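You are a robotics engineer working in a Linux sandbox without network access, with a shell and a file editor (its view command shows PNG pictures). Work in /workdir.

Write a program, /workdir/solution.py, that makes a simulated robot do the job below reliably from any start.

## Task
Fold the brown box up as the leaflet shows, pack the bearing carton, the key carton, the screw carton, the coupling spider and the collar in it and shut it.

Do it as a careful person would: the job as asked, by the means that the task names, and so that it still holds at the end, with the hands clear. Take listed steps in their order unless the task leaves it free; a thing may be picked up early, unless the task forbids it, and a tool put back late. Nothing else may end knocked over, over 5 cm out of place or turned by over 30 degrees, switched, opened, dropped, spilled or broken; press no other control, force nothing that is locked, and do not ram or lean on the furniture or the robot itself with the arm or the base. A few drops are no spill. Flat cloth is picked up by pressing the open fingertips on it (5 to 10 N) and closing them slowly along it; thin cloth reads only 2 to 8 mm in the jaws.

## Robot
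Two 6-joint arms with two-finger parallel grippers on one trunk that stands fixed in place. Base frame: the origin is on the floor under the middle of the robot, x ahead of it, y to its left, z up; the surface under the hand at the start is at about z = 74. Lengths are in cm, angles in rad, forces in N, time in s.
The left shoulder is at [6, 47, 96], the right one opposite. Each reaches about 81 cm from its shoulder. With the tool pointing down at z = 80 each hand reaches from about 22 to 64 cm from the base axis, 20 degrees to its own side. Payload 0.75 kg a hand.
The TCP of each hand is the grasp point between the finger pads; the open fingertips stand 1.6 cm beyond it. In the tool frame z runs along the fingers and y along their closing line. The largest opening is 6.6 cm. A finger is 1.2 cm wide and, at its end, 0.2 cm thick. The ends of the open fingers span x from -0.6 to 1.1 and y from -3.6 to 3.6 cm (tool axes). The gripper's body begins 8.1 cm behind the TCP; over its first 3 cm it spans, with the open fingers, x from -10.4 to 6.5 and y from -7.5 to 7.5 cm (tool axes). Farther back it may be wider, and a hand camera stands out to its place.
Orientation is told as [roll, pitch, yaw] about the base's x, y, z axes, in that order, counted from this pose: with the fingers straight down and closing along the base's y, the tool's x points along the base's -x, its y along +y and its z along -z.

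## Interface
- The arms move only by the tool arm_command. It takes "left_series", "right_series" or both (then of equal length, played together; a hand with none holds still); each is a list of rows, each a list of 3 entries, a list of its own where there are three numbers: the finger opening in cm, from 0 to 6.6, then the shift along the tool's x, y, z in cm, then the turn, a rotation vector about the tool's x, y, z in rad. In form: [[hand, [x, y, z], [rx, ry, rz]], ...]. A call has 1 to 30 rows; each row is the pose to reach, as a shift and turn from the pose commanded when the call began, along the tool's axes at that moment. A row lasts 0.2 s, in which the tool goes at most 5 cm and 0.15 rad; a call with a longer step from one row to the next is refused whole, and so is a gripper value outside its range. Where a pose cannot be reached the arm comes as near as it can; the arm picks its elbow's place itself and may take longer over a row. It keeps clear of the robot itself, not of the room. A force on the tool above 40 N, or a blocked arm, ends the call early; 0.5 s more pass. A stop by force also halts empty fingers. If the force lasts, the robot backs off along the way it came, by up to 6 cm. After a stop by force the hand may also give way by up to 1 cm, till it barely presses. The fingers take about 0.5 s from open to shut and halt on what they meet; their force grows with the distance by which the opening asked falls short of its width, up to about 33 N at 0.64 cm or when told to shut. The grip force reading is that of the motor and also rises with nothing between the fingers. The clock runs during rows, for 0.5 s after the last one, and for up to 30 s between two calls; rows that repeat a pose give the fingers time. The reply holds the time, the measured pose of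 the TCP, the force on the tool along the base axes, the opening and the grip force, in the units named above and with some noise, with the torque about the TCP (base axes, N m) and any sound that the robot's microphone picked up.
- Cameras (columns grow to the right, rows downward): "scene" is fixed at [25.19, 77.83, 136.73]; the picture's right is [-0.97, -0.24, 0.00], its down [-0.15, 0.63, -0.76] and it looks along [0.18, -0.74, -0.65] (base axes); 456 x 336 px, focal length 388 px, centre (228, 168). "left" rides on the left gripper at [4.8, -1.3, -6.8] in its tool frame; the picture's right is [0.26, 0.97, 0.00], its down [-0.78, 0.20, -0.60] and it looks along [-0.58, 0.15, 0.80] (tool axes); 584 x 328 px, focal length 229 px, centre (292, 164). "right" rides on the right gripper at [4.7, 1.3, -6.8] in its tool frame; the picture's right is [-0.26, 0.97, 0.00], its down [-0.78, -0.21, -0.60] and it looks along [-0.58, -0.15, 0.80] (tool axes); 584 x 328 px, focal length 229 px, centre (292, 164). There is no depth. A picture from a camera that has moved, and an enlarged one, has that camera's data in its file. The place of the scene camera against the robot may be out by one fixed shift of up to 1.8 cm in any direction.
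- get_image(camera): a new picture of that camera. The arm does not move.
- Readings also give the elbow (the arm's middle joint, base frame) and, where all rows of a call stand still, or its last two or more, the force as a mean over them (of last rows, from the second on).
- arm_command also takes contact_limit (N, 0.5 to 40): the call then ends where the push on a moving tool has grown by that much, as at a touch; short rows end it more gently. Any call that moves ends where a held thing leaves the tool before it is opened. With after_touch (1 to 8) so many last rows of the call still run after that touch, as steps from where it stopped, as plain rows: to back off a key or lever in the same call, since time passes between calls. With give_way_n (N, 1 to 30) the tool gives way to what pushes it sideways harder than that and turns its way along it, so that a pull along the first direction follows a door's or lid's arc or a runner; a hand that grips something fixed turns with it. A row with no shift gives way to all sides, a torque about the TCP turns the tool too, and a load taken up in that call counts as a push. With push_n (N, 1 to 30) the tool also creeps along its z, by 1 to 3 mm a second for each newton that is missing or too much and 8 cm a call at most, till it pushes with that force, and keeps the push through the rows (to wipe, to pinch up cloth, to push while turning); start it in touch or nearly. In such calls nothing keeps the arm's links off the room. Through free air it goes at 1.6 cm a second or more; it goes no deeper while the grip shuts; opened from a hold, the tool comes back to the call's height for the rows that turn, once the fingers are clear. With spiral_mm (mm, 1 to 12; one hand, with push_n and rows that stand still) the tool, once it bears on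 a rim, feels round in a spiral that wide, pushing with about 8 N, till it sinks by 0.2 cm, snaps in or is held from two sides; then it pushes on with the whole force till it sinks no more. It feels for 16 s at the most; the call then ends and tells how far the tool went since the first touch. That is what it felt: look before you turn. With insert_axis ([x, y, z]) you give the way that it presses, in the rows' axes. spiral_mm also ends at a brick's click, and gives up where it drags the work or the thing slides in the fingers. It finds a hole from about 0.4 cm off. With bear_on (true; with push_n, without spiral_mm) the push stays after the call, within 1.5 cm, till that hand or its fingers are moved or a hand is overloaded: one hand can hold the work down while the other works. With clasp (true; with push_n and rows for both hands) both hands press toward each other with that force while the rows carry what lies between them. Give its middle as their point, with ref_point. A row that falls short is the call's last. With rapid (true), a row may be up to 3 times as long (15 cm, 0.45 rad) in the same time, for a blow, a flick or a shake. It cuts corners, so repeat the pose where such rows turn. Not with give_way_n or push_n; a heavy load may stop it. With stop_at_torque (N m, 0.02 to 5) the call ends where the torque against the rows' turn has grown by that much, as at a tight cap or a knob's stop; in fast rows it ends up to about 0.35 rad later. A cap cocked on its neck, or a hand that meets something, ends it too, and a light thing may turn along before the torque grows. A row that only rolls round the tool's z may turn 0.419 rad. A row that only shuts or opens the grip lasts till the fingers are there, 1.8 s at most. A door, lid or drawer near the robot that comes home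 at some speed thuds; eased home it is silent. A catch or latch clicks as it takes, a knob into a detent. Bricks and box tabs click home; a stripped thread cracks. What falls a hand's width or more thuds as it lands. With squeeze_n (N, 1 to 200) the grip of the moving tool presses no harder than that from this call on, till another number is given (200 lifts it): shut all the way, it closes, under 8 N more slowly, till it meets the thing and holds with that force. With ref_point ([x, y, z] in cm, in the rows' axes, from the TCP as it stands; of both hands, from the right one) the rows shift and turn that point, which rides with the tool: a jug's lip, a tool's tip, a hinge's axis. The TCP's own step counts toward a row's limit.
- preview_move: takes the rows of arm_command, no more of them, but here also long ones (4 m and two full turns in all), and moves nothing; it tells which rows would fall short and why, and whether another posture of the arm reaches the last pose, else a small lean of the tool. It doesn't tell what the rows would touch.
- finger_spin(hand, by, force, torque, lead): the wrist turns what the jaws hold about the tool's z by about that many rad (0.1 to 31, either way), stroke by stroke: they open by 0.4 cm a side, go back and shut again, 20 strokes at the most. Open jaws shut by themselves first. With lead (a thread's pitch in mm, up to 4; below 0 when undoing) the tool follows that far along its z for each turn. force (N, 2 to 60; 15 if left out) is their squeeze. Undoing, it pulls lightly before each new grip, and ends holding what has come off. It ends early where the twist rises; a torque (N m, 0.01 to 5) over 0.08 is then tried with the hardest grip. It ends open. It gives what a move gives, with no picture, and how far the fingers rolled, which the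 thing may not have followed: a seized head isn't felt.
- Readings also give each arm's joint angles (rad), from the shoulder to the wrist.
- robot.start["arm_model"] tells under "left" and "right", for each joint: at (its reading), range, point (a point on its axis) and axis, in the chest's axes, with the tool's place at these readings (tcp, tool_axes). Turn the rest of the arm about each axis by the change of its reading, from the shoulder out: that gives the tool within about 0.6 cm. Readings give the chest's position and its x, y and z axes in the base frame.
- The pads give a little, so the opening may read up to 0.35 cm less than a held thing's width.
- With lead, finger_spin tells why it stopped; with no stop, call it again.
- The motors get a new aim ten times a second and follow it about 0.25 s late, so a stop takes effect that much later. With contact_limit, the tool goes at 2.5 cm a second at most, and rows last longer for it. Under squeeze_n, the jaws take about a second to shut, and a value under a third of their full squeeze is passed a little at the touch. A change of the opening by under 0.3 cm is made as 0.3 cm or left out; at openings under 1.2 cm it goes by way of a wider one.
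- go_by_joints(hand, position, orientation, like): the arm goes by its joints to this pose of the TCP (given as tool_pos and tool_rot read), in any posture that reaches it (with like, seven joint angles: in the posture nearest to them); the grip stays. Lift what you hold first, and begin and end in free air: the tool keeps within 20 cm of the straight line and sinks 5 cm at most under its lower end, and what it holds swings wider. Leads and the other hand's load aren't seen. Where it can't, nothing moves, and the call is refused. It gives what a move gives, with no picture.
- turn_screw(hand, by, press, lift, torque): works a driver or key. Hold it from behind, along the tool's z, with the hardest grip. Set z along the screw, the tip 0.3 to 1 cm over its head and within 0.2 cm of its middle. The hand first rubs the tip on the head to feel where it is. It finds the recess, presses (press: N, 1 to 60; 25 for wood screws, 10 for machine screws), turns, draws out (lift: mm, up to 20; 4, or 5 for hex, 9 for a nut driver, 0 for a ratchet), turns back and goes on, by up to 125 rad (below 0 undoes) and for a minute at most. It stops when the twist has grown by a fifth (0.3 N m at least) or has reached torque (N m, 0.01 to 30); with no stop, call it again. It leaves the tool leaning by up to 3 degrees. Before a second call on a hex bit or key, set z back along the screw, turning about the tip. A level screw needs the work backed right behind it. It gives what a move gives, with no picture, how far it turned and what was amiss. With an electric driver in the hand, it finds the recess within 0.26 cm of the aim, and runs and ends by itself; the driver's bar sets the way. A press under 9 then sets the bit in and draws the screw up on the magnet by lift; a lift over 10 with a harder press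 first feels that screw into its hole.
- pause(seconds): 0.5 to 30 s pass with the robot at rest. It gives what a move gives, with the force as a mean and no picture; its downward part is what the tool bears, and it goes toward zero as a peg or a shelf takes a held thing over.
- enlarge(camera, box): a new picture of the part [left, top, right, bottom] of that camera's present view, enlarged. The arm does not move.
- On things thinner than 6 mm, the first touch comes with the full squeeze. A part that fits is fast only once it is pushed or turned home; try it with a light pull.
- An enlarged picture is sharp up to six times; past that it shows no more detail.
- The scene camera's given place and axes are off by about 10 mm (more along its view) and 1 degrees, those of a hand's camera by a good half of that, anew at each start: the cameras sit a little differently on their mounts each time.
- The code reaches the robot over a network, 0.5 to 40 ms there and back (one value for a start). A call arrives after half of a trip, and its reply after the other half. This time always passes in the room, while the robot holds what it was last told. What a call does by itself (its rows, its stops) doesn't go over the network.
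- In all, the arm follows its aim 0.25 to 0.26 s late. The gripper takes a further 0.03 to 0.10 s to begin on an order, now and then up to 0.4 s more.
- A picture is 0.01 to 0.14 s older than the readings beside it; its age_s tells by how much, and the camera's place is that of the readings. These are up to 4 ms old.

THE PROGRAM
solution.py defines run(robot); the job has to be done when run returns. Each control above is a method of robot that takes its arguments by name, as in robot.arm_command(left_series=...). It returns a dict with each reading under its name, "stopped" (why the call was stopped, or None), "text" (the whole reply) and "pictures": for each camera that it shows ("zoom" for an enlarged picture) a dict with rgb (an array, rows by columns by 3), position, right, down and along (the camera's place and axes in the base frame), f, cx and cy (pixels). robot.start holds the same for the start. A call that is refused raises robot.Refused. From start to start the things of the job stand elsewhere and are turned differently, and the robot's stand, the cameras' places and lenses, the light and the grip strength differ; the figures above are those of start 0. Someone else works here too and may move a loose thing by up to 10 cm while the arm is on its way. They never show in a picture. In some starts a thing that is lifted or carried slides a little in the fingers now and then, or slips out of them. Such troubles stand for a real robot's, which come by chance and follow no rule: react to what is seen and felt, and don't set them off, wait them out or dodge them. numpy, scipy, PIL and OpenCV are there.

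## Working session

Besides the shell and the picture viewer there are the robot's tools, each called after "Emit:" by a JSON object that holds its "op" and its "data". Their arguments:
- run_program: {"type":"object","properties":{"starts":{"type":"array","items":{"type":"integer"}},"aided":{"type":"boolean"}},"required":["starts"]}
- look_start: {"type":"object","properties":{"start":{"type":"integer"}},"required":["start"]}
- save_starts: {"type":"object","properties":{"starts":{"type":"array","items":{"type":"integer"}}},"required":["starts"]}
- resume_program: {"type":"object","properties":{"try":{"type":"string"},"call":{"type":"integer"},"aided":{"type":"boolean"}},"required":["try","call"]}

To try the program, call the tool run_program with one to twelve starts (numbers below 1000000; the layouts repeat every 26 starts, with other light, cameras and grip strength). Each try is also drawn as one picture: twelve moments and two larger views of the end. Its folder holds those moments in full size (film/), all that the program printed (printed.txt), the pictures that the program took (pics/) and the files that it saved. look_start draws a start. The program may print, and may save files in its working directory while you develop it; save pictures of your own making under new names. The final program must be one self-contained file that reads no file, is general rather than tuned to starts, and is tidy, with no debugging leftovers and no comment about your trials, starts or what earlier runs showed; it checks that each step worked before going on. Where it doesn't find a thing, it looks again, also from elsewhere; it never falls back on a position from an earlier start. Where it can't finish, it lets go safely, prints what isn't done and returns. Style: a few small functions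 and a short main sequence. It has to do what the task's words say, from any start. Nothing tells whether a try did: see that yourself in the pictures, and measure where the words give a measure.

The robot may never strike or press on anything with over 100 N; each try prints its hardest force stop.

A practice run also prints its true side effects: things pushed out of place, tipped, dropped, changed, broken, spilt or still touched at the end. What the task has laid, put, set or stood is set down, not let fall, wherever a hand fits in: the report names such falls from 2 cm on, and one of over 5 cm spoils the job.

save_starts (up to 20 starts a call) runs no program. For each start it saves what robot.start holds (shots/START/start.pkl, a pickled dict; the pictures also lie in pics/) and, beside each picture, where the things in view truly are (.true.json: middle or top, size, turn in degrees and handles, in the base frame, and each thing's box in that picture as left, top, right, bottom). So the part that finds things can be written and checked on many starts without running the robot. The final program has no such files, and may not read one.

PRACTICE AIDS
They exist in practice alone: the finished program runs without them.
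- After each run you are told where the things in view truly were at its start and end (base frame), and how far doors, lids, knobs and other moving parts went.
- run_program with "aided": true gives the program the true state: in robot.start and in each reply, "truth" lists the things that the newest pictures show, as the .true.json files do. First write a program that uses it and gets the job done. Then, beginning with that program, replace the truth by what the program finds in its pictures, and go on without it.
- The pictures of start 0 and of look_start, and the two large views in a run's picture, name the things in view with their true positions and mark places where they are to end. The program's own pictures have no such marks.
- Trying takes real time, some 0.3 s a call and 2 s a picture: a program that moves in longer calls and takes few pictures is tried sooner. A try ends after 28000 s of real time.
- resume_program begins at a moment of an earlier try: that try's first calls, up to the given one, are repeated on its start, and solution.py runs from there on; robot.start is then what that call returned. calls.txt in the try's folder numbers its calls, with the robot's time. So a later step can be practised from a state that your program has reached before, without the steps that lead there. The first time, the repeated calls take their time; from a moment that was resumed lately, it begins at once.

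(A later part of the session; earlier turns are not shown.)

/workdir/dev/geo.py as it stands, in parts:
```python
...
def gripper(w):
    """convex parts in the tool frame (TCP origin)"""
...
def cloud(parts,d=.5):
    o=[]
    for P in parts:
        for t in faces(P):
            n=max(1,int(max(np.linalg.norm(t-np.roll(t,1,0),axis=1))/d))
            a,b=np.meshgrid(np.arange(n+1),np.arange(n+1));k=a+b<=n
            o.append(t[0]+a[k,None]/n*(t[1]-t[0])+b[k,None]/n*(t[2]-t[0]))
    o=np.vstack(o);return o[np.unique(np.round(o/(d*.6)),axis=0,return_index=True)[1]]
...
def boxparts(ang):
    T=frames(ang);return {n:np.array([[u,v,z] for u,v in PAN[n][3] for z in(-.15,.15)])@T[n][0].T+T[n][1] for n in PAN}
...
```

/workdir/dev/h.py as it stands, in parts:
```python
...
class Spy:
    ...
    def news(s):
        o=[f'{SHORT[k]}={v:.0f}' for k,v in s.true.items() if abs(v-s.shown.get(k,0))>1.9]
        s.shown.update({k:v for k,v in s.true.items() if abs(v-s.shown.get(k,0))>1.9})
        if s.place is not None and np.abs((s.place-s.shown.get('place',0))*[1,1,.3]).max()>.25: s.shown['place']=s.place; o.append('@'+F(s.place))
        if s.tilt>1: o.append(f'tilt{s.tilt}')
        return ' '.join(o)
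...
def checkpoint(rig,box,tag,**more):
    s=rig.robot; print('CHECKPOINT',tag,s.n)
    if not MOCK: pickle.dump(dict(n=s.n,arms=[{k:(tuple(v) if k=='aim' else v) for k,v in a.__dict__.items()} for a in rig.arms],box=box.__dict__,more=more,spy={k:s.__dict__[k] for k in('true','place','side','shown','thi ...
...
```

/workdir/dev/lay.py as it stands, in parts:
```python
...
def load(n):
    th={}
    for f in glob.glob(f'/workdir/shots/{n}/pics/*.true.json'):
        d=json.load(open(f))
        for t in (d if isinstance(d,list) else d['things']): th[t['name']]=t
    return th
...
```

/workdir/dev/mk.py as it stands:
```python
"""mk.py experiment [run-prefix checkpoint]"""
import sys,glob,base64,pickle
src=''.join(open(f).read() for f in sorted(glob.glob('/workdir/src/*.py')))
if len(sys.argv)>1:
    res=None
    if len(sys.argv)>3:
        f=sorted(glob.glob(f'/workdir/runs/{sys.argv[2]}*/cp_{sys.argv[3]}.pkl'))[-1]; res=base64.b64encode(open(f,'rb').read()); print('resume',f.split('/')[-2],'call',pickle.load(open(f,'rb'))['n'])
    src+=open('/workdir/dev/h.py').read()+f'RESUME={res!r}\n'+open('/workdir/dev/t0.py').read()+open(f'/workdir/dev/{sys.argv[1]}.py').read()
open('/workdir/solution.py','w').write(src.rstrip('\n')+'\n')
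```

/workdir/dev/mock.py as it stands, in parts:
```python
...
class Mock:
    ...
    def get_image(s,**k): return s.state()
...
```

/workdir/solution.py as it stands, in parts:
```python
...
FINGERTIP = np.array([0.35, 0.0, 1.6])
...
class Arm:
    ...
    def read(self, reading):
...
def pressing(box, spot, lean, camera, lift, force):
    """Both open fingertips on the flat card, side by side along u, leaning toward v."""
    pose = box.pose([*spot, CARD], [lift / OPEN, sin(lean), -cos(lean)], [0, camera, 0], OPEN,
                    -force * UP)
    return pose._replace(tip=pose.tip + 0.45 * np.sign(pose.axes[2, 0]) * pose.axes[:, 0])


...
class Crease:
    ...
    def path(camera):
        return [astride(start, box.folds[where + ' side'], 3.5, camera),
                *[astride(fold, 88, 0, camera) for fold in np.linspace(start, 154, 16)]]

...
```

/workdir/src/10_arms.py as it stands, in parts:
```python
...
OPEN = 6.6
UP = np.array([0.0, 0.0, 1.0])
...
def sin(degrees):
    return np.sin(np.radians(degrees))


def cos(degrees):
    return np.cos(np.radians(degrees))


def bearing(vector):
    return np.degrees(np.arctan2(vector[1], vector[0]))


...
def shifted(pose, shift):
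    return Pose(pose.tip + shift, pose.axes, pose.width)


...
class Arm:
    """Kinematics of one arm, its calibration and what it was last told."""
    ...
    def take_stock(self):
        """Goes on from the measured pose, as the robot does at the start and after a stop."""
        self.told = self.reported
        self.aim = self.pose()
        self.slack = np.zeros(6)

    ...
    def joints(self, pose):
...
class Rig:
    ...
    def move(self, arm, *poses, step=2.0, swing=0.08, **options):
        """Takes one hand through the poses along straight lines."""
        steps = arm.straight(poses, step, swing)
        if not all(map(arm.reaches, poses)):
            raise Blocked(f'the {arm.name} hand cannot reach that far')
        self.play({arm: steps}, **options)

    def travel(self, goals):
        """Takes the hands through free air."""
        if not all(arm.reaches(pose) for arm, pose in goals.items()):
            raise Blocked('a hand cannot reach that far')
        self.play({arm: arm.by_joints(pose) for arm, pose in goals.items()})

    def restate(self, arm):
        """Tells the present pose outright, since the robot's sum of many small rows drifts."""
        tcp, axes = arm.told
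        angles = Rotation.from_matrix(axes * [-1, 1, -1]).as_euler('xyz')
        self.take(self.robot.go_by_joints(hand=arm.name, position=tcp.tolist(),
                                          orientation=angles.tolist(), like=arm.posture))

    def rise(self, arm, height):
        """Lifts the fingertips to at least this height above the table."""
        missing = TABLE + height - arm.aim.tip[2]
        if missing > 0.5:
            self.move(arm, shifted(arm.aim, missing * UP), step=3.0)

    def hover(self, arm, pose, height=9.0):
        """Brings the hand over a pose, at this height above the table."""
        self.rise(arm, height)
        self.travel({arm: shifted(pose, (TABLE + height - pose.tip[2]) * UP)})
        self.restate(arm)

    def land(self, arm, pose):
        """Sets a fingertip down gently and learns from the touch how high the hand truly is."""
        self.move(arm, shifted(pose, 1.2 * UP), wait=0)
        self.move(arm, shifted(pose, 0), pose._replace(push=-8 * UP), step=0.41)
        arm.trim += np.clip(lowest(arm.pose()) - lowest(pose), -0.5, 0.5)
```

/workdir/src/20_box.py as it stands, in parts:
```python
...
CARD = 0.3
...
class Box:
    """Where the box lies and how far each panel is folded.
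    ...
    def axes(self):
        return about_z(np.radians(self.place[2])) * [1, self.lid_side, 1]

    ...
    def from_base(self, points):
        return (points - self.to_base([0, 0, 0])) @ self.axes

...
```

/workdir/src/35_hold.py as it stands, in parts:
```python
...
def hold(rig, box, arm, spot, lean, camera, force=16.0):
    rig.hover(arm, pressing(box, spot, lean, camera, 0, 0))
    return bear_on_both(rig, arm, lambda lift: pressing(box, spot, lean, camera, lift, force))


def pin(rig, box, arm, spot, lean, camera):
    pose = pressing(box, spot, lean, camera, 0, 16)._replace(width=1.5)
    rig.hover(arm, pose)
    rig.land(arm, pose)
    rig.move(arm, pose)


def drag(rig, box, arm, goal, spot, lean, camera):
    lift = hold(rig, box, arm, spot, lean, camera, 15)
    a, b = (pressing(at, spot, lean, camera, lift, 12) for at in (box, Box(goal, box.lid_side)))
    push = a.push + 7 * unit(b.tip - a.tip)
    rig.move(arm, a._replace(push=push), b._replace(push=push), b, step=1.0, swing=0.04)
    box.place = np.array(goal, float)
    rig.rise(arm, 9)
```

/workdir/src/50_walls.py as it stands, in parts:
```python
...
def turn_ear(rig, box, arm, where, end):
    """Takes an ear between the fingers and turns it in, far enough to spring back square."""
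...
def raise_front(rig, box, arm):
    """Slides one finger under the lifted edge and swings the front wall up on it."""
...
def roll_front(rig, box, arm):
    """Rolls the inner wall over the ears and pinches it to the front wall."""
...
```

```bash
cd /workdir
cp src/40_crease.py /tmp/40_old.py && cat > src/40_crease.py <<'E'

# ------------------------------------------------------------------------------------ creasing

class Crease:
    """Works one panel with the hand open across its hinge, while the other hand pins the box.

    Points and forces are (outward from the hinge, up from the table).
    """

    def __init__(self, rig, box, arm, hinge, outward, length, camera, tilt=12.0):
        self.rig, self.box, self.arm, self.length, self.tilt = rig, box, arm, length, tilt
        self.hinge, self.camera = np.array([*hinge, 0.0]), np.array([*camera, 0.0])
        self.plane = np.array([[*outward, 0.0], UP])

    def outside(self, fold, radius):
        """A point on the panel's outer face."""
        return (radius * np.array([cos(fold), sin(fold)])
                + CARD / 2 * np.array([sin(fold), 1 - cos(fold)]))

    def pose(self, point, roll, width=OPEN, push=(0, 0)):
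        """The outer fingertip is at the point, and the hand is rolled in over the hinge."""
        across, square = np.array([[cos(roll), sin(roll)], [sin(roll), -cos(roll)]]) @ self.plane
        fingers = cos(self.tilt) * square - sin(self.tilt) * self.camera
        camera = cos(self.tilt) * self.camera + sin(self.tilt) * square
        tip = self.hinge + point @ self.plane - width / 2 * across - 0.45 * camera
        return self.box.pose(tip, fingers, camera, width, push @ self.plane)

    def outer_tip(self):
        pose = self.arm.pose()
        tips = pose.tip + 0.45 * pose.axes[:, 0] + np.outer([-0.5, 0.5], pose.width * pose.axes[:, 1])
        return max((self.box.from_base(tips) - self.hinge) @ self.plane.T, key=lambda tip: tip[0])

    def pick_up(self):
        """Slides a fingertip up to the edge of the flat panel, pinches it and rolls it up a little."""
        rig, arm, length = self.rig, self.arm, self.length

        def standing(lift, gap=0.0, push=(-4, -19)):
            return self.pose((length + gap, max(lift, 0)), bearing([OPEN, lift - CARD]), OPEN, push)

        def pinching(fold):
            span = self.outside(fold, length) + [OPEN - length, lift - CARD]
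            pose = self.pose(self.outside(fold, length), bearing(span), np.linalg.norm(span), (-7, -19))
            return pose._replace(width=length)

        rig.hover(arm, standing(-0.4, 0.7))
        rig.land(arm, standing(-0.4, 0.7))
        rig.move(arm, standing(-0.4, -0.3, (-7, -6)), step=0.3)
        print('   edge at', self.outer_tip(), 'trim', round(arm.trim, 2))
        self.hinge += (self.outer_tip()[0] - length) * self.plane[0]
        rig.move(arm, standing(-0.3))
        ground = self.outer_tip()[1]
        rig.robot.verbose = False
        for lift in np.arange(-0.2, 0.6, 0.08):
            rig.move(arm, standing(lift), wait=0)
            gap = self.outer_tip()[1] - ground
            if gap > 0.03:
                break
        lift -= gap
        print('   lift', round(lift, 2)); rig.robot.verbose = not MOCK
        rig.move(arm, standing(lift))
        rig.move(arm, pinching(0), squeeze_n=15, wait=3)
        rig.move(arm, pinching(3), swing=0.008, wait=0)
        rig.move(arm, *map(pinching, range(6, 31, 3)), wait=18)
        rig.move(arm, self.pose((length + 0.7, 1.6), 8), squeeze_n=200)

    def swing(self, most, force):
        """Takes the raised edge on the finger's face, swings the panel over and lets it set."""
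        rig, arm, radius = self.rig, self.arm, self.length - 1.5

        def pose(fold, force=6.0):
            edge, depth = self.outside(fold, self.length), np.interp(fold, [14, 45], [0.9, 1.5])
            width = np.interp(fold, [60, 120], [OPEN, 2.5])
            if fold < 80:
                return self.pose(edge - depth * np.array([cos(80), sin(80)]), -7, width, (-force, 0))
            return self.pose(self.outside(fold, radius), -7, width, (-force * sin(fold), force * cos(fold)))

        rig.move(arm, self.pose((self.length + 0.7, 1.0), -7), self.pose((self.length + 0.5, 0.1), -7),
                 step=0.5)
        rig.move(arm, *map(pose, np.linspace(13, 40, 8)))
        rig.move(arm, *map(pose, np.linspace(45, 90, 8)))
        rig.move(arm, *map(pose, np.linspace(95, most, 8)), pose(most, force))
        rig.robot.pause(seconds=10)
        print('   tip', self.outer_tip(), bearing(self.outer_tip()), rig.robot.news())
        rig.move(arm, *[pose(fold, 0) for fold in np.linspace(most, 80, 6)], self.pose((2, 9), -7), wait=0)

E
cat > dev/t0.py <<'E'
DQ17={'left':[2.68,0.68,-1.18,-6.29,0.96,-2.56],'right':[-0.54,1.23,-2.01,-0.66,3.41,1.63]}
def tlook(rig,box,cam=None):
    s=rig.robot
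    if cam: s.get_image(camera=cam)
    if not MOCK: box.place=s.place.copy(); box.folds.update(s.true)
def start17(rig):
    for a in rig.arms: a.offsets=np.radians(DQ17[a.name])*[-a.side,1,1,-a.side,1,-a.side]; a.take_stock(); rig.restate(a)
    return Box([34.8,2,2.45],1)
def park(rig,box,arm):
    s=arm.side*box.lid_side; rig.rise(arm,9); rig.travel({arm:box.pose([0,30 if s>0 else -16,20],[0,0,-1],[0,s,0],OPEN)})
def fold(rig,box,arm,name,hinge,out,L,cam,most=0,force=6):
    c=Crease(rig,box,arm,hinge,out,L,cam); print(name)
    rig.hover(arm,c.pose((L,0),0)); tlook(rig,box,arm.name)
    c.pick_up()
    if most: c.swing(most,force); box.folds[name]=.6*most
def trial(rig,box,spy):
    todo=STAGES[STAGES.index(spy.more['stage'])+1:] if box else STAGES
    box=box or start17(rig)
    for st in todo: globals()['s_'+st](rig,box,*rig.arms); checkpoint(rig,box,st,stage=st)
def bring(rig,box,arm,goal,tol=.9):
    for i in range(4):
        tlook(rig,box); e=(box.place-goal)*[1,.5,.2]
        if np.abs(e).max()<tol: break
        drag(rig,box,arm,goal,(0,-2),10,-1)
    tlook(rig,box)
E
cat > dev/t1.py <<'E'
def s_far(rig,box,back,front):
    park(rig,box,back)
    bring(rig,box,front,[34,-8,0]); tlook(rig,box,"right"); park(rig,box,front)
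    pin(rig,box,back,(0,6.5),-35,-1)
    fold(rig,box,front,'far side',(8.15,-3.5),(1,0),4.85,(0,-1),141,14)
    park(rig,box,back)
    bring(rig,box,front,[38.5,-8,0]); tlook(rig,box); park(rig,box,front)
def s_sides(rig,box,back,front):
    pin(rig,box,back,(0,6.5),-35,-1)
    fold(rig,box,front,'near side',(-8.15,-3.5),(-1,0),4.85,(0,-1),141,14)
    fold(rig,box,front,'inner wall',(0,-14.12),(0,-1),4.38,(-1,0))
    park(rig,box,back)
    bring(rig,box,front,[34,-5,0]); tlook(rig,box)
    park(rig,box,front)
def s_ears(rig,box,back,front):
    tlook(rig,box,'left')
    hold(rig,box,front,(0,-11.5),25,1); tlook(rig,box)
    for where in('far','near'): turn_ear(rig,box,back,where,'back'); tlook(rig,box)
    park(rig,box,front); park(rig,box,back); tlook(rig,box,'right')
    hold(rig,box,back,(0,15),-10,-1); tlook(rig,box)
    for where in('far','near'): turn_ear(rig,box,front,where,'front'); tlook(rig,box)
    park(rig,box,front); park(rig,box,back); tlook(rig,box,'left'); tlook(rig,box,'right')
def s_raised(rig,box,back,front):
    pin(rig,box,back,(0,3.5),-30,-1); tlook(rig,box)
    raise_front(rig,box,front)
def s_front(rig,box,back,front):
    roll_front(rig,box,front)
STAGES=['far','sides','ears',"raised","front"]
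E
python dev/mk.py t1 && python dev/mock.py 17 | grep -v "^   "
```

```text
far side
call 38 ['pick_up', 'fold'] platform 12.3 hands 1.1 q5 0.32 body z 7.4 q2 0.70
call 39 ['pick_up', 'fold'] platform 12.8 hands 1.2 q5 0.36 body z 7.7 q2 0.66
CHECKPOINT far 57
near side
call 79 ['pick_up', 'fold'] platform 5.2 hands 1.1 q5 0.52 body z 7.4 q2 0.64
call 80 ['pick_up', 'fold'] platform 5.6 hands 1.2 q5 0.65 body z 7.7 q2 0.62
inner wall
CHECKPOINT sides 117
CHECKPOINT ears 171
CHECKPOINT raised 184
CHECKPOINT front 202
```

```bash
cd /workdir && sed -i 's/,-3.5)/,-4.5)/; s/(0,6.5)/(0,7)/' dev/t1.py && python dev/mk.py t1 && python dev/mock.py 17 | grep "^call"
```

```text
(no output)
```

Emit:
{"op": "run_program", "data": {"starts": [17], "aided": true}}

```text
start 17: the program ran to its end; ended at 152 s after 83 calls; force stops 0; side effects: spares box is still touched; picture: runs/045_start17/film.png
truly, at the start (base frame, cm): brown box middle [34.8, 2.0, 74.1], turned 2.0 degrees; bearing carton middle [59.6, 17.3, 74.9], turned -93.0 degrees; brown box inside top [34.8, 2.2, 74.3], turned 2.0 degrees; key carton middle [54.4, 9.2, 74.9], turned -106.0 degrees; screw carton middle [57.0, -0.6, 75.0], turned 59.0 degrees; coupling spider middle [59.1, -12.1, 74.8], turned 162.0 degrees; collar middle [57.5, -25.2, 74.8], turned -1.0 degrees; brown box inner wall middle [35.5, -14.5, 74.1], turned to 0.0 degrees (shut 90.0, open 0.0); brown box wall top middle [35.4, -11.8, 74.1], turned to -0.0 degrees (shut 90.0, open 0.0); brown box front wall middle [35.2, -9.0, 74.1], turned to -0.0 degrees (shut 90.0, open 0.0); brown box left front ear middle [24.7, -9.7, 74.1], turned to -0.0 degrees (shut 90.0, open 0.0); brown box lid middle [33.8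, 23.6, 74.1], turned to 0.0 degrees (shut 90.0, open 0.0); brown box back wall middle [34.3, 13.1, 74.1], turned to -0.0 degrees (shut 90.0, open 0.0); brown box right front ear middle [45.8, -8.7, 74.1], turned to -0.0 degrees (shut 90.0, open 0.0); brown box right lid wing middle [43.4, 24.4, 74.1], turned to 0.0 degrees (shut 90.0, open 0.0); brown box right back ear middle [44.8, 13.5, 74.1], turned to 0.0 degrees (shut 90.0, open 0.0)
truly, at the end (base frame, cm): brown box middle [38.0, -7.6, 74.1], turned -2.0 degrees; bearing carton middle [59.6, 17.3, 74.9], turned -93.0 degrees; key carton middle [54.4, 9.2, 74.9], turned -106.0 degrees; screw carton middle [57.0, -0.6, 75.0], turned 59.0 degrees; coupling spider middle [59.1, -12.1, 74.8], turned 162.0 degrees; collar middle [57.5, -25.2, 74.8], turned -1.0 degrees; brown box back wall middle [38.3, 3.5, 74.1], turned to 0.2 degrees (shut 90.0, open 0.0); brown box left side middle [27.4, -7.3, 74.5], turned to 9.0 degrees (shut 90.0, open 0.0); brown box left front ear middle [27.1, -18.6, 74.5], turned to 0.3 degrees (shut 90.0, open 0.0); brown box right back ear middle [48.0, 3.1, 75.9], turned to 0.2 degrees (shut 90.0, open 0.0); brown box left back ear middle [27.7, 3.7, 74.5], turned to 0.4 degrees (shut 90.0, open 0.0); brown box right side middle [47.7, -7.9, 76.0], turned to 48.7 degrees (shut 90.0, open 0.0); brown box lid middle [38.5, 14.0, 74.2], turned to -0.2 degrees (shut 90.0, open 0.0); brown box front wall middle [37.7, -18.7, 74.2], turned to 0.1 degrees (shut 90.0, open 0.0); brown box wall top middle [37.6, -21.4, 74.2], turned to 0.0 degrees (shut 90.0, open 0.0); brown box right lid wing middle [48.1, 14.1, 74.2], turned to 0.1 degrees (shut 90.0, open 0.0)
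truly, parts that move: brown box inner wall turns from 90 (shut) to 0 (open) degrees: 0 at the start, 0 to 0 on the way, 0 at the end; brown box wall top turns from 90 (shut) to 0 (open) degrees: -0 at the start, -0 to -0 on the way, 0 at the end; brown box front wall turns from 90 (shut) to 0 (open) degrees: -0 at the start, -0 to 0.2 on the way, 0.1 at the end; brown box left front ear turns from 90 (shut) to 0 (open) degrees: -0 at the start, -0 to 0.4 on the way, 0.3 at the end; brown box lid turns from 90 (shut) to 0 (open) degrees: 0 at the start, -0.3 to 0 on the way, -0.2 at the end; brown box back wall turns from 90 (shut) to 0 (open) degrees: -0 at the start, -0 to 0.3 on the way, 0.2 at the end; brown box right front ear turns from 90 (shut) to 0 (open) degrees: -0 at the start, -0 to 0.1 on the way, 0.1 at the end; brown box right lid wing turns from 90 (shut) to 0 (open) degrees: 0 at the start, 0 to 0.1 on the way, 0.1 at the end
```

```bash
cd /workdir && ./o "" 170 | grep -v "g0 $"
```

```text
11 drag r e[-0.3 -0.0 -0.1] F[1 2 10] w6.58 g0 @33.8 -7.0 2.0
20 pin l e[0.1 -0.2 -0.0] F[-1 3 23] w1.54 g1 @33.9 -7.4 2.0
far side
   edge at [4.85 0.03] trim -0.22
   lift 0.13
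37 pick_up r e[0.1 -0.3 -0.0] F[3 -4 28] w6.44 g14 
38 pick_up r e[0.1 -0.3 -0.0] F[11 5 20] w6.44 g13 fs=3
39 pick_up r e[0.4 -0.5 -0.1] F[12 5 18] w5.35 g10 fs=27 @33.7 -7.4 1.0
40 pick_up r e[-0.1 0.0 -0.1] F[-5 -4 1] w6.58 g0 fs=9
42 swing r e[-0.0 -0.5 -0.7] F[10 4 -4] w6.61 g2 fs=22 @33.2 -7.6 -1.0
43 swing r e[0.7 -0.9 -0.1] F[12 1 -1] w4.70 g3 fs=57 @32.6 -7.7 -4.3
44 swing r e[0.4 -1.1 -0.4] F[7 -1 6] w2.63 g4 fs=86 @32.1 -7.7 -6.0
   tip [-2.07  1.95] 136.67502880289516 @31.9 -7.7 -6.8
46 swing r e[-0.1 -0.1 -0.4] F[0 -0 -3] w6.58 g0 fs=50
56 drag r e[-0.6 0.4 -0.2] F[-5 -1 17] w6.61 g1 @37.9 -7.3 -1.5
CHECKPOINT far 58
63 pin l e[0.1 -0.1 -0.0] F[-1 3 22] w1.54 g1 @37.9 -7.6 -1.4
near side
71 pick_up r e[-1.0 -0.1 -0.0] F[-15 -9 17] w6.61 g1 
   edge at [5.54 0.01] trim -0.27
   lift 0.05
79 pick_up r e[0.5 -0.1 0.0] F[-4 -3 24] w5.60 g15 
80 pick_up r e[0.4 -0.1 -0.0] F[-6 -6 23] w5.57 g14 ns=2
81 pick_up r e[0.4 -0.1 -0.1] F[-7 -4 23] w5.35 g11 ns=26
82 pick_up r e[0.1 0.0 0.1] F[3 4 -3] w6.36 g0 ns=9
83 swing r e[0.1 0.1 0.8] F[1 0 0] w6.36 g0  right hand out of reach, approached as far as the arm can: row 5 (row 5: the arm would meet the robot's body; short by 0.3 cm
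FAILED a pose was out of reach ['run', 'trial', 's_sides', 'fold', 'swing', 'move', 'play']
```

```bash
cd /workdir && python - <<'E'
p='src/40_crease.py';s=open(p).read()
s=s.replace("rig.move(arm, standing(-0.4, -0.3, (-7, -6)), step=0.3)","rig.move(arm, standing(-0.4, 0.7, (0, -1)), standing(-0.4, -0.7, (0, -1)), step=0.3)")
s=s.replace("range(6, 31, 3)), wait=18","range(6, 49, 3)), wait=8").replace("(length + 0.7, 1.6), 8)","(length + 0.7, 2.0), 10)")
s=s.replace(", -7, width",", -4, width").replace("), -7)","), -4)").replace("self.length - 1.5","self.length - 1.1").replace("[0.9, 1.5]","[0.9, 1.1]")
s=s.replace("- 0.45 * camera","- 0.45 * np.sign(self.tilt) * camera").replace("pose.tip + 0.45 * pose.axes[:, 0]","pose.tip + 0.45 * np.sign(self.tilt) * pose.axes[:, 0]")
open(p,'w').write(s)
E
python dev/mk.py && cat > dev/cl.py <<'E'
import sys; sys.path[:0]=['/workdir','/workdir/dev']
from solution import *
from geo import gripper,cloud,boxparts
CL={w:cloud(gripper(w),.9) for w in range(8)}
def pts(p): return (CL[int(round(p.width))]-FINGERTIP)@p.axes.T+p.tip
def gap(p,others):
    T=cKDTree(pts(p)); return min(T.query(pts(o)[::2],distance_upper_bound=6)[0].min() for o in others)
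def stroke(c,most):
    L=c.length
    return [c.pose((L,0),-4),c.pose(c.outside(24,L),17),c.pose(c.outside(48,L),35,6)]+[c.pose(c.outside(f,L-1.1),-4,np.interp(f,[60,120],[6.6,2.5])) for f in(60,90,115,most)]
if __name__=='__main__':
  b=Box([34,-8,0],1)
  for cam,tilt in((-1,12),(-1,20),(1,-12),(1,-20)):
    S=stroke(Crease(None,b,None,(8.15,-2),(1,0),4.85,(0,cam),tilt),141)
    for pc in(-1,1):
        print('work cam',cam,tilt,'pin cam',pc,[[round(gap(pressing(b,(u,v),-35,pc,0,0)._replace(width=1.5),S),1) for v in(-1,1,3)] for u in(-2,0)])
E
python dev/cl.py | sed 's/np.float64//g'
```

```text
work cam -1 12 pin cam -1 [[(0.1), (0.2), (0.1)], [(0.1), (0.1), (0.1)]]
work cam -1 12 pin cam 1 [[(0.1), (0.1), (0.1)], [(0.0), (0.1), (0.1)]]
work cam -1 20 pin cam -1 [[(0.1), (0.2), (0.2)], [(0.1), (0.2), (0.2)]]
work cam -1 20 pin cam 1 [[(0.1), (0.1), (0.1)], [(0.1), (0.1), (0.1)]]
work cam 1 -12 pin cam -1 [[(0.2), (0.3), (0.6)], [(0.1), (0.2), (0.5)]]
work cam 1 -12 pin cam 1 [[(0.1), (0.1), (0.7)], [(0.1), (0.1), (0.4)]]
work cam 1 -20 pin cam -1 [[(0.2), (0.5), (2.1)], [(0.1), (0.3), (1.7)]]
work cam 1 -20 pin cam 1 [[(0.1), (0.5), (2.1)], [(0.1), (0.3), (0.4)]]
```

```bash
cd /workdir && cat > /tmp/c.py <<'E'
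import sys; sys.path.insert(0,'/workdir/dev')
from cl import *
import pickle
st=pickle.load(open('/workdir/shots/17/start.pkl','rb'));Lf,Rt=Arm('left',st),Arm('right',st)
np.set_printoptions(precision=2,suppress=True)
for x,s in((34,1),(38.5,-1)):
  b=Box([x,-8,0],1)
  for cam,tilt in((1,-25),(1,-30),(1,-35)):
    S=stroke(Crease(None,b,None,(8.15*s,-2),(s,0),4.85,(0,cam),tilt),141)
    Q=np.array([Rt.joints(p) for p in S])
    print(s,'work cam',cam,tilt,np.array([[gap(pressing(b,(-s,v),l,-1,0,0)._replace(width=1.5),S) for v in(0,1,2,3)] for l in(-30,-38)]).ravel(),'q4',Q[:,3].min().round(2),Q[:,3].max().round(2),'q5',Q[:,4].min().round(2),'q6',Q[:,5].min().round(2),Q[:,5].max().round(2))
  print([Lf.joints(pressing(b,(-s,2),l,-1,0,0)) for l in (-30,-38)])
E
python /tmp/c.py
```

```text
1 work cam 1 -25 [0.23 0.42 1.09 1.87 0.76 1.52 2.38 3.32] q4 -2.61 0.64 q5 0.19 q6 -1.45 1.83
1 work cam 1 -30 [0.48 0.99 1.8  2.74 1.44 2.33 3.28 4.25] q4 0.75 3.13 q5 0.25 q6 -0.94 1.66
1 work cam 1 -35 [0.96 1.78 2.73 3.7  2.31 3.26 4.22 5.12] q4 0.93 2.84 q5 0.32 q6 -0.69 1.48
[array([-1.  ,  0.85,  1.38, -0.56,  0.53, -2.14]), array([-0.97,  0.83,  1.49, -0.99,  0.43, -1.71])]
-1 work cam 1 -25 [0.23 0.42 1.09 1.87 0.76 1.52 2.38 3.32] q4 0.65 0.95 q5 0.26 q6 1.59 1.85
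-1 work cam 1 -30 [0.48 0.99 1.8  2.74 1.44 2.33 3.28 4.25] q4 0.94 1.44 q5 0.28 q6 1.06 1.75
-1 work cam 1 -35 [0.96 1.78 2.73 3.7  2.31 3.16 3.99 4.86] q4 1.05 1.8 q5 0.35 q6 0.68 1.64
[array([-0.9 ,  0.97,  1.13, -0.51,  0.68, -2.13]), array([-0.87,  0.94,  1.26, -0.83,  0.57, -1.81])]
```

```bash
cd /workdir && sed -i 's/((1,-25),(1,-30),(1,-35))/((1,-10),(1,-14),(1,-18))/; s/for v in(0,1,2,3)/for v in(3,4,5,6)/' /tmp/c.py && python /tmp/c.py
```

```text
1 work cam 1 -10 [0.07 0.32 1.21 2.13 0.76 1.73 2.65 3.62] q4 -1.19 0.23 q5 0.39 q6 -2.78 2.51
1 work cam 1 -14 [0.3  0.94 1.87 2.85 1.45 2.4  3.38 4.34] q4 -1.37 0.31 q5 0.3 q6 -2.61 2.39
1 work cam 1 -18 [0.73 1.67 2.58 3.5  2.2  3.09 4.03 4.99] q4 -1.67 0.42 q5 0.23 q6 -2.33 2.22
[array([-1.  ,  0.85,  1.38, -0.56,  0.53, -2.14]), array([-0.97,  0.83,  1.49, -0.99,  0.43, -1.71])]
-1 work cam 1 -10 [0.07 0.32 1.21 2.13 0.76 1.73 2.65 3.62] q4 0.07 0.57 q5 0.5 q6 2.1 2.51
-1 work cam 1 -14 [0.3  0.94 1.87 2.85 1.45 2.4  3.38 4.34] q4 0.18 0.63 q5 0.42 q6 2.04 2.37
-1 work cam 1 -18 [0.73 1.67 2.58 3.5  2.2  3.09 4.03 4.99] q4 0.31 0.7 q5 0.34 q6 1.97 2.2
[array([-0.9 ,  0.97,  1.13, -0.51,  0.68, -2.13]), array([-0.87,  0.94,  1.26, -0.83,  0.57, -1.81])]
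```

```bash
cd /workdir && python - <<'E'
p='src/40_crease.py';s=open(p).read()
a=s.index('    def swing')
s=s[:a]+'''    def swing(self, most, force, lean=4):
        """Takes the raised edge on the finger's face, swings the panel over and lets it set."""
        rig, arm, radius = self.rig, self.arm, self.length - 1.1

        def pose(fold, force=5.0):
            edge, depth = self.outside(fold, self.length), np.interp(fold, [14, 45], [0.9, 1.1])
            roll, width = np.interp(fold, [40, 130], [-4, -lean]), np.interp(fold, [60, 120], [OPEN, 2.5])
            if fold < 80:
                return self.pose(edge - depth * np.array([cos(80), sin(80)]), roll, width, (-force, 0))
            return self.pose(self.outside(fold, radius), roll, width, (-force * sin(fold), force * cos(fold)))

        start = self.pose((self.length + 0.7, 0), -4)
        rig.hover(arm, start)
        rig.land(arm, start)
        rig.move(arm, shifted(start, 0.1 * UP), *map(pose, np.linspace(12, 40, 8)))
        rig.move(arm, *map(pose, np.linspace(45, 90, 8)))
        rig.move(arm, *map(pose, np.linspace(95, most, 8)), pose(most, force))
        rig.robot.pause(seconds=10)
        print('   tip', self.outer_tip(), bearing(self.outer_tip()), rig.robot.news())
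        rig.move(arm, *[pose(fold, 0) for fold in np.linspace(most, 80, 6)], self.pose((2, 9), -4), wait=0)

'''
open(p,'w').write(s)
p='dev/t0.py';s=open(p).read()
a=s.index('def fold');b=s.index('def trial')
s=s[:a]+'''def pick(rig,box,arm,hinge,out,L,cam):
    c=Crease(rig,box,arm,hinge,out,L,cam,10)
    rig.hover(arm,c.pose((L,0),0)); tlook(rig,box,arm.name)
    c.pick_up(); rig.rise(arm,9); tlook(rig,box)
'''+s[b:]
open(p,'w').write(s)
p='dev/t1.py';s=open(p).read()
b=s.index('def s_ears')
s='''def side(rig,box,back,front,s):
    pick(rig,box,front,(8.15*s,-1),(s,0),4.85,(0,-1)); park(rig,box,front)
    pin(rig,box,back,(-s,3),-36,-1); tlook(rig,box)
    Crease(rig,box,front,(8.15*s,-2),(s,0),4.85,(0,1),-25).swing(141,14)
    park(rig,box,front); park(rig,box,back)
def s_far(rig,box,back,front):
    park(rig,box,back)
    bring(rig,box,front,[34,-8,0]); side(rig,box,back,front,1)
    bring(rig,box,front,[39,-8,0]); tlook(rig,box)
def s_sides(rig,box,back,front):
    side(rig,box,back,front,-1)
    bring(rig,box,front,[34,-5,0]); tlook(rig,box)
    pick(rig,box,front,(0,-14.12),(0,-1),4.38,(-1,0))
    park(rig,box,front)
'''+s[b:]
open(p,'w').write(s)
p='src/35_hold.py';s=open(p).read().replace("0, 16)._replace(width=1.5)","0, 18)._replace(width=1.5)");open(p,'w').write(s)
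E
python dev/mk.py t1 && python dev/mock.py 17 | grep -v "^   "
```

```text
CHECKPOINT far 56
call 85 ['land', 'swing'] platform 2.4 hands 99.0 q5 0.22 body z 6.4 q2 0.44
call 86 ['land', 'swing'] platform 2.3 hands 99.0 q5 0.19 body z 5.2 q2 0.48
call 87 ['swing', 'side'] platform 2.3 hands 99.0 q5 0.20 body z 5.2 q2 0.49
CHECKPOINT sides 125
call 143 ['turn_ear', 's_ears'] platform -0.2 hands 99.0 q5 0.72 body z 8.2 q2 0.60
call 169 ['turn_ear', 's_ears'] platform -0.2 hands 99.0 q5 0.48 body z 8.2 q2 0.41
CHECKPOINT ears 179
CHECKPOINT raised 192
CHECKPOINT front 210
```

Emit:
{"op": "run_program", "data": {"starts": [17], "aided": true}}

```text
start 17: the program ran to its end; ended at 472 s after 226 calls; force stops 0; side effects: spares box is still touched; spares box front is still touched; spares box inner is still touched; spares box right back ear is still touched; spares box left back ear is still touched; picture: runs/046_start17/film.png
truly, at the start (base frame, cm): brown box middle [34.8, 2.0, 74.1], turned 2.0 degrees; bearing carton middle [59.6, 17.3, 74.9], turned -93.0 degrees; brown box inside top [34.8, 2.2, 74.3], turned 2.0 degrees; key carton middle [54.4, 9.2, 74.9], turned -106.0 degrees; screw carton middle [57.0, -0.6, 75.0], turned 59.0 degrees; coupling spider middle [59.1, -12.1, 74.8], turned 162.0 degrees; collar middle [57.5, -25.2, 74.8], turned -1.0 degrees; brown box inner wall middle [35.5, -14.5, 74.1], turned to 0.0 degrees (shut 90.0, open 0.0); brown box wall top middle [35.4, -11.8, 74.1], turned to -0.0 degrees (shut 90.0, open 0.0); brown box front wall middle [35.2, -9.0, 74.1], turned to -0.0 degrees (shut 90.0, open 0.0); brown box left front ear middle [24.7, -9.7, 74.1], turned to -0.0 degrees (shut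 90.0, open 0.0); brown box lid middle [33.8, 23.6, 74.1], turned to 0.0 degrees (shut 90.0, open 0.0); brown box back wall middle [34.3, 13.1, 74.1], turned to -0.0 degrees (shut 90.0, open 0.0); brown box right front ear middle [45.8, -8.7, 74.1], turned to -0.0 degrees (shut 90.0, open 0.0); brown box right lid wing middle [43.4, 24.4, 74.1], turned to 0.0 degrees (shut 90.0, open 0.0); brown box right back ear middle [44.8, 13.5, 74.1], turned to 0.0 degrees (shut 90.0, open 0.0)
truly, at the end (base frame, cm): brown box middle [34.5, -3.8, 74.1], turned -1.0 degrees; bearing carton middle [59.6, 17.3, 74.9], turned -93.0 degrees; brown box inside top [34.5, -3.6, 74.3], turned -1.0 degrees; key carton middle [54.4, 9.2, 74.9], turned -106.0 degrees; screw carton middle [57.0, -0.6, 75.0], turned 59.0 degrees; coupling spider middle [59.1, -12.1, 74.8], turned 162.0 degrees; collar middle [57.5, -25.2, 74.8], turned -1.0 degrees; brown box wall top middle [34.4, -12.2, 79.3], turned to 27.2 degrees (shut 90.0, open 0.0); brown box inner wall middle [34.4, -10.4, 77.8], turned to 108.8 degrees (shut 90.0, open 0.0); brown box front wall middle [34.4, -12.4, 76.6], turned to 90.5 degrees (shut 90.0, open 0.0); brown box right front ear middle [39.5, -12.2, 76.5], turned to 90.0 degrees (shut 90.0, open 0.0); brown box right back ear middle [40.1, 4.5, 76.4], turned to 89.7 degrees (shut 90.0, open 0.0); brown box left front ear middle [28.9, -11.9, 76.8], turned to 91.2 degrees (shut 90.0, open 0.0); brown box back wall middle [34.7, 7.3, 74.1], turned to 0.2 degrees (shut 90.0, open 0.0); brown box left back ear middle [29.0, 4.7, 76.8], turned to 88.4 degrees (shut 90.0, open 0.0); brown box right side middle [42.6, -3.9, 76.6], turned to 91.9 degrees (shut 90.0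, open 0.0)
truly, parts that move: brown box inner wall turns from 90 (shut) to 0 (open) degrees: 0 at the start, -0.5 to 108.8 on the way, 108.8 at the end; brown box wall top turns from 90 (shut) to 0 (open) degrees: -0 at the start, -0 to 51.6 on the way, 27.2 at the end; brown box front wall turns from 90 (shut) to 0 (open) degrees: -0 at the start, -0.1 to 90.7 on the way, 90.5 at the end; brown box left front ear turns from 90 (shut) to 0 (open) degrees: -0 at the start, -11.7 to 154 on the way, 91.2 at the end; brown box lid turns from 90 (shut) to 0 (open) degrees: 0 at the start, -0.2 to 4 on the way, -0.1 at the end; brown box back wall turns from 90 (shut) to 0 (open) degrees: -0 at the start, -4.5 to 0.2 on the way, 0.2 at the end; brown box right front ear turns from 90 (shut) to 0 (open) degrees: -0 at the start, -18.4 to 154.5 on the way, 90 at the end; brown box right lid wing turns from 90 (shut) to 0 (open) degrees: 0 at the start, 0 to 0.3 on the way, 0.3 at the end
```

```bash
cd /workdir && ./o "" 170 | grep -v "g0 $"
```

```text
11 drag r e[-0.3 -0.0 -0.1] F[2 4 10] w6.58 g0 @33.7 -6.7 2.4
   edge at [4.78 0.05] trim -0.24
   lift 0.08
28 pick_up r e[0.1 -0.3 -0.0] F[9 2 26] w6.22 g14 
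29 pick_up r e[0.1 -0.3 -0.1] F[12 6 21] w6.13 g14 fs=3
30 pick_up r e[0.1 -0.4 -0.3] F[8 2 14] w4.65 g0 fs=11 @32.9 -6.9 1.0
31 pick_up r e[-0.1 -0.0 -0.1] F[-6 -5 2] w6.61 g0 @32.6 -6.9 1.5
39 pin l e[0.0 -0.4 -0.0] F[-0 -1 21] w1.51 g0 @32.8 -7.3 1.7
44 swing r e[0.4 -0.4 -0.3] F[11 4 -5] w6.61 g0 fs=32 @32.6 -7.4 0.7
45 swing r e[0.4 -0.3 0.0] F[9 3 -1] w4.62 g2 fs=82
46 swing r e[0.1 -0.2 -0.1] F[9 5 7] w2.63 g4 ffe=-7 fbe=-7 fs=139
   tip [-2.68  2.56] 136.30080589152476 ffe=-18 fbe=-18 fs=143
48 swing r e[-0.1 -0.0 -0.3] F[-1 -0 -3] w6.61 g0 ffe=-6 fbe=-6 fs=85
59 drag r e[-0.6 0.4 -0.2] F[-7 -4 18] w6.52 g0 @37.7 -6.9 1.4
68 drag r e[-0.8 0.6 -0.2] F[-4 -0 16] w6.58 g0 @38.1 -7.2 1.4
CHECKPOINT far 69
   edge at [5.19 0.  ] trim -0.29
   lift 0.04
85 pick_up r e[0.2 0.0 -0.0] F[-4 -1 25] w6.05 g13 
86 pick_up r e[0.2 0.1 -0.0] F[-8 -6 24] w6.02 g13 ns=3
87 pick_up r e[-0.1 -0.1 -0.2] F[-9 -5 25] w5.32 g9 ns=42
88 pick_up r e[-0.0 -0.1 -0.1] F[3 5 -3] w6.61 g0 ns=18 @38.4 -7.7 1.5
101 swing r e[0.0 0.1 -0.0] F[-4 -0 -7] w6.61 g0 ns=37
102 swing r e[0.1 0.1 0.3] F[-7 -2 -2] w4.62 g2 ns=86
103 swing r e[-0.1 0.2 -0.2] F[-8 -2 10] w2.63 g2 nfe=-6 ns=138 nbe=-6
   tip [-2.66  2.42] 137.75129359666053 nfe=-12 ns=140 nbe=-12
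105 swing r e[0.0 -0.1 0.0] F[-0 -0 -3] w6.61 g0 nfe=-0 ns=83 nbe=-0
118 drag r e[0.3 -0.5 -0.2] F[4 3 10] w6.61 g0 @34.5 -5.6 -0.9
127 pick_up r e[0.1 -0.1 0.0] F[-4 -4 3] w6.61 g0 @34.3 -5.0 -1.4
   edge at [3.82 0.02] trim -0.14
   lift 0.12
136 pick_up r e[-0.0 0.3 -0.1] F[-3 -5 24] w6.52 g14 
137 pick_up r e[-0.1 0.3 -0.1] F[-5 -8 22] w6.50 g13 
138 pick_up r e[-0.3 0.2 -0.6] F[-4 -9 18] w4.20 g0 iw=7 @34.2 -4.1 0.0
139 pick_up r e[0.0 0.1 0.1] F[3 4 -4] w6.61 g0 @34.2 -3.6 -0.2
CHECKPOINT sides 141
152 turn_ear l e[-0.2 0.1 0.0] F[1 0 2] w0.22 g24 fs=87
153 turn_ear l e[-0.4 -0.1 0.0] F[-8 10 4] w0.22 g23 fbe=155
154 turn_ear l e[-0.4 -0.2 0.0] F[-4 4 5] w0.22 g23 
155 turn_ear l e[-0.1 0.0 -0.4] F[6 -8 -3] w2.49 g0 fbe=90 fs=84
159 turn_ear l e[-0.1 -0.0 0.0] F[-4 6 2] w0.20 g24 
160 turn_ear l e[-0.1 0.3 -0.0] F[-6 9 4] w0.20 g23 ns=90 nbe=153
161 turn_ear l e[-0.2 0.3 -0.1] F[-4 7 6] w0.20 g24 
162 turn_ear l e[-0.0 0.0 -0.3] F[4 -7 -2] w2.46 g0 ns=83 nbe=89
178 turn_ear r e[0.1 -0.0 0.3] F[3 2 3] w0.22 g25 @34.2 -3.9 -1.3
179 turn_ear r e[-0.1 -0.1 0.2] F[-8 -8 5] w0.20 g25 ffe=154 fs=91
180 turn_ear r e[-0.0 -0.0 0.2] F[-6 -8 5] w0.20 g25 
181 turn_ear r e[-0.0 0.0 -0.2] F[5 6 -3] w2.49 g0 ffe=89 fs=85
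185 turn_ear r e[0.2 0.1 0.2] F[-2 -4 2] w0.20 g23 
186 turn_ear r e[0.2 0.6 0.2] F[1 3 -1] w0.22 g24 nfe=154 lid=4 bw=-4 ns=87
187 turn_ear r e[0.2 0.6 0.2] F[2 3 -1] w0.22 g24 
188 turn_ear r e[0.0 0.0 0.0] F[3 6 -2] w2.49 g0 nfe=89 lid=1 bw=-1
CHECKPOINT ears 195
201 pin l e[-0.1 -0.1 -0.0] F[-4 5 27] w1.46 g0 fs=92 ns=83 @34.5 -3.8 -1.2
204 raise_front r e[0.3 -0.3 -0.1] F[-1 -3 -5] w6.61 g0 iw=14 wt=5 fw=9
205 raise_front r e[0.3 -0.5 -0.1] F[-1 -4 -5] w6.61 g0 iw=17 wt=9 fw=32
206 raise_front r e[0.3 -0.4 -0.0] F[-1 -4 -1] w6.61 g0 iw=15 fw=64
207 raise_front r e[0.3 -0.4 0.1] F[-6 -8 4] w6.61 g0 iw=20 wt=13 fw=91 ffe=92
208 raise_front r e[0.2 0.0 0.2] F[4 2 -4] w6.61 g0 iw=10 wt=1 fw=44
CHECKPOINT raised 208
210 roll_front r e[0.2 -0.2 0.1] F[-0 -1 -4] w4.09 g0 fw=64
211 roll_front r e[0.2 -0.1 0.1] F[-3 -3 3] w4.09 g0 iw=14 wt=6 fw=91 nfe=91
212 roll_front r e[0.2 -0.3 0.1] F[-4 -7 5] w4.09 g0 iw=22 wt=14
213 roll_front r e[0.3 -0.2 0.2] F[-4 -8 6] w4.09 g0 iw=24 wt=26
215 roll_front r e[0.2 -0.1 0.2] F[-3 -5 0] w4.09 g0 wt=40 nfe=94
216 roll_front r e[0.2 -0.0 0.5] F[-5 -6 4] w4.09 g0 wt=49
218 roll_front r e[0.2 0.2 0.5] F[-6 -6 8] w3.70 g0 iw=37 wt=52 nfe=97
219 roll_front r e[0.1 0.2 0.7] F[-6 -6 9] w3.42 g0 iw=54 wt=46
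221 roll_front r e[0.1 0.4 0.8] F[-5 -7 12] w3.00 g1 iw=75 wt=38 nfe=94
222 roll_front r e[0.1 0.5 1.0] F[-6 -7 14] w2.63 g10 iw=91 wt=32 ffe=90
224 roll_front r e[0.1 0.6 1.2] F[-7 -8 17] w2.24 g22 iw=104 wt=27 nfe=91
225 roll_front r e[0.1 0.8 1.6] F[-7 -8 22] w2.02 g22 iw=109
CHECKPOINT front 226
```

```bash
cd /workdir
cat > dev/t2.py <<'E'
exec(open('/workdir/dev/t1.py').read()) if 0 else None
E
cat dev/t1.py > dev/t2.py; cat >> dev/t2.py <<'E'
def s_again(rig,box,back,front):
    for s in (1,-1):
        if s<0: bring(rig,box,front,[39,-8,0]); park(rig,box,front)
        tlook(rig,box,'right')
        pin(rig,box,back,(-s,3),-36,-1); tlook(rig,box)
        c=Crease(rig,box,front,(8.15*s,-2),(s,0),4.85,(0,1),-25); rig.hover(front,c.pose((5.5,0),-4)); tlook(rig,box,'right'); c.swing(150,24)
        park(rig,box,front); park(rig,box,back)
    bring(rig,box,front,[34,-5,0]); park(rig,box,front)
STAGES=['far','sides','again','ears',"raised","front"]
E
sed -i 's/pin(rig,box,back,(0,3.5),-30,-1)/pin(rig,box,back,(0,3),-20,-1)/' dev/t2.py
python dev/mk.py t2 046 sides && python dev/mock.py 17 | grep -v "^   "
```

```text
resume 046_start17 call 141
call 186 ['land', 'swing'] platform 2.4 hands 99.0 q5 0.22 body z 6.4 q2 0.44
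call 187 ['land', 'swing'] platform 2.3 hands 99.0 q5 0.19 body z 5.2 q2 0.48
call 188 ['swing', 's_again'] platform 2.3 hands 99.0 q5 0.20 body z 5.2 q2 0.49
CHECKPOINT again 207
CHECKPOINT ears 261
CHECKPOINT raised 274
call 288 ['roll_front', 's_front'] platform 9.9 hands 1.7 q5 0.67 body z 11.2 q2 0.53
call 290 ['roll_front', 's_front'] platform 9.9 hands 1.2 q5 0.76 body z 11.2 q2 0.55
call 291 ['roll_front', 's_front'] platform 9.9 hands 0.9 q5 0.78 body z 10.8 q2 0.57
CHECKPOINT front 292
```

```bash
cd /workdir && sed -i 's/pin(rig,box,back,(0,3),-20,-1)/pin(rig,box,back,(0,3.5),-30,-1)/' dev/t2.py
python dev/mk.py t2 046 sides; python - <<'E'
import sys; sys.path.insert(0,'/workdir/dev')
from cl import *
b=Box([0,0,0],1)
for v,l,w in((3.5,-30,1.5),(3.5,-30,0),(1.5,-30,1.5),(7,-15,0),(7,-30,0),(7.5,-36,1.5),(7.5,-36,0)):
    P=pts(pressing(b,(0,v),l,-1,0,0)._replace(width=w))-[0,0,74]
    B=cloud([boxparts(dict(rs=88,rbe=90))['rbe']],.3)
    print(v,l,w,cKDTree(B).query(P)[0].min())
E
```

```text
resume 046_start17 call 141
3.5 -30 1.5 0.07418059502633308
3.5 -30 0 0.3271087784488191
1.5 -30 1.5 1.190901514347128
7 -15 0 0.8547869333921023
7 -30 0 0.8714617280088809
7.5 -36 1.5 0.24329850776901282
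7.5 -36 0 1.0249382249729446
```

Emit:
{"op": "resume_program", "data": {"try": "046_start17", "call": 141, "aided": true}}

```text
start 17: the program ran to its end; ended at 502 s after 95 calls; force stops 0; side effects: spares box front is still touched; spares box left back ear is still touched; picture: runs/047_start17/film.png
truly, at the start (base frame, cm): brown box middle [34.8, 2.0, 74.1], turned 2.0 degrees; bearing carton middle [59.6, 17.3, 74.9], turned -93.0 degrees; brown box inside top [34.8, 2.2, 74.3], turned 2.0 degrees; key carton middle [54.4, 9.2, 74.9], turned -106.0 degrees; screw carton middle [57.0, -0.6, 75.0], turned 59.0 degrees; coupling spider middle [59.1, -12.1, 74.8], turned 162.0 degrees; collar middle [57.5, -25.2, 74.8], turned -1.0 degrees; brown box inner wall middle [35.5, -14.5, 74.1], turned to 0.0 degrees (shut 90.0, open 0.0); brown box wall top middle [35.4, -11.8, 74.1], turned to -0.0 degrees (shut 90.0, open 0.0); brown box front wall middle [35.2, -9.0, 74.1], turned to -0.0 degrees (shut 90.0, open 0.0); brown box left front ear middle [24.7, -9.7, 74.1], turned to -0.0 degrees (shut 90.0, open 0.0); brown box lid middle [33.8, 23.6, 74.1], turned to 0.0 degrees (shut 90.0, open 0.0); brown box back wall middle [34.3, 13.1, 74.1], turned to -0.0 degrees (shut 90.0, open 0.0); brown box right front ear middle [45.8, -8.7, 74.1], turned to -0.0 degrees (shut 90.0, open 0.0); brown box right lid wing middle [43.4, 24.4, 74.1], turned to 0.0 degrees (shut 90.0, open 0.0); brown box right back ear middle [44.8, 13.5, 74.1], turned to 0.0 degrees (shut 90.0, open 0.0)
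truly, at the end (base frame, cm): brown box middle [34.5, -5.6, 74.1], turned -2.0 degrees; bearing carton middle [59.6, 17.3, 74.9], turned -93.0 degrees; brown box inside top [34.5, -5.4, 74.3], turned -2.0 degrees; key carton middle [54.4, 9.2, 74.9], turned -106.0 degrees; screw carton middle [57.0, -0.6, 75.0], turned 59.0 degrees; coupling spider middle [59.1, -12.1, 74.8], turned 162.0 degrees; collar middle [57.5, -25.2, 74.8], turned -1.0 degrees; brown box front wall middle [34.1, -16.7, 74.1], turned to -0.1 degrees (shut 90.0, open 0.0); brown box wall top middle [34.0, -19.4, 74.1], turned to 0.6 degrees (shut 90.0, open 0.0); brown box left back ear middle [25.0, 5.0, 76.6], turned to -42.3 degrees (shut 90.0, open 0.0); brown box inner wall middle [33.9, -22.1, 74.5], turned to 6.9 degrees (shut 90.0, open 0.0); brown box left front ear middle [24.2, -15.8, 76.7], turned to -41.5 degrees (shut 90.0, open 0.0); brown box right front ear middle [44.4, -16.4, 76.5], turned to -44.4 degrees (shut 90.0, open 0.0); brown box left lid wing middle [25.7, 16.6, 74.2], turned to 0.2 degrees (shut 90.0, open 0.0); brown box back wall middle [34.9, 5.5, 74.1], turned to -0.0 degrees (shut 90.0, open 0.0); brown box left side middle [26.5, -5.3, 76.6], turned to 93.2 degrees (shut 90.0, open 0.0)
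truly, parts that move: brown box inner wall turns from 90 (shut) to 0 (open) degrees: 0 at the start, -0.5 to 6.9 on the way, 6.9 at the end; brown box wall top turns from 90 (shut) to 0 (open) degrees: -0 at the start, -0 to 1.7 on the way, 0.6 at the end; brown box front wall turns from 90 (shut) to 0 (open) degrees: -0 at the start, -0.1 to 0.8 on the way, -0.1 at the end; brown box left front ear turns from 90 (shut) to 0 (open) degrees: -0 at the start, -74.1 to 0.3 on the way, -41.5 at the end; brown box lid turns from 90 (shut) to 0 (open) degrees: 0 at the start, -0.2 to 0 on the way, -0 at the end; brown box back wall turns from 90 (shut) to 0 (open) degrees: -0 at the start, -1.1 to 0.2 on the way, -0 at the end; brown box right front ear turns from 90 (shut) to 0 (open) degrees: -0 at the start, -78.9 to 0.1 on the way, -44.4 at the end; brown box right lid wing turns from 90 (shut) to 0 (open) degrees: 0 at the start, 0 to 0.2 on the way, 0.2 at the end
```

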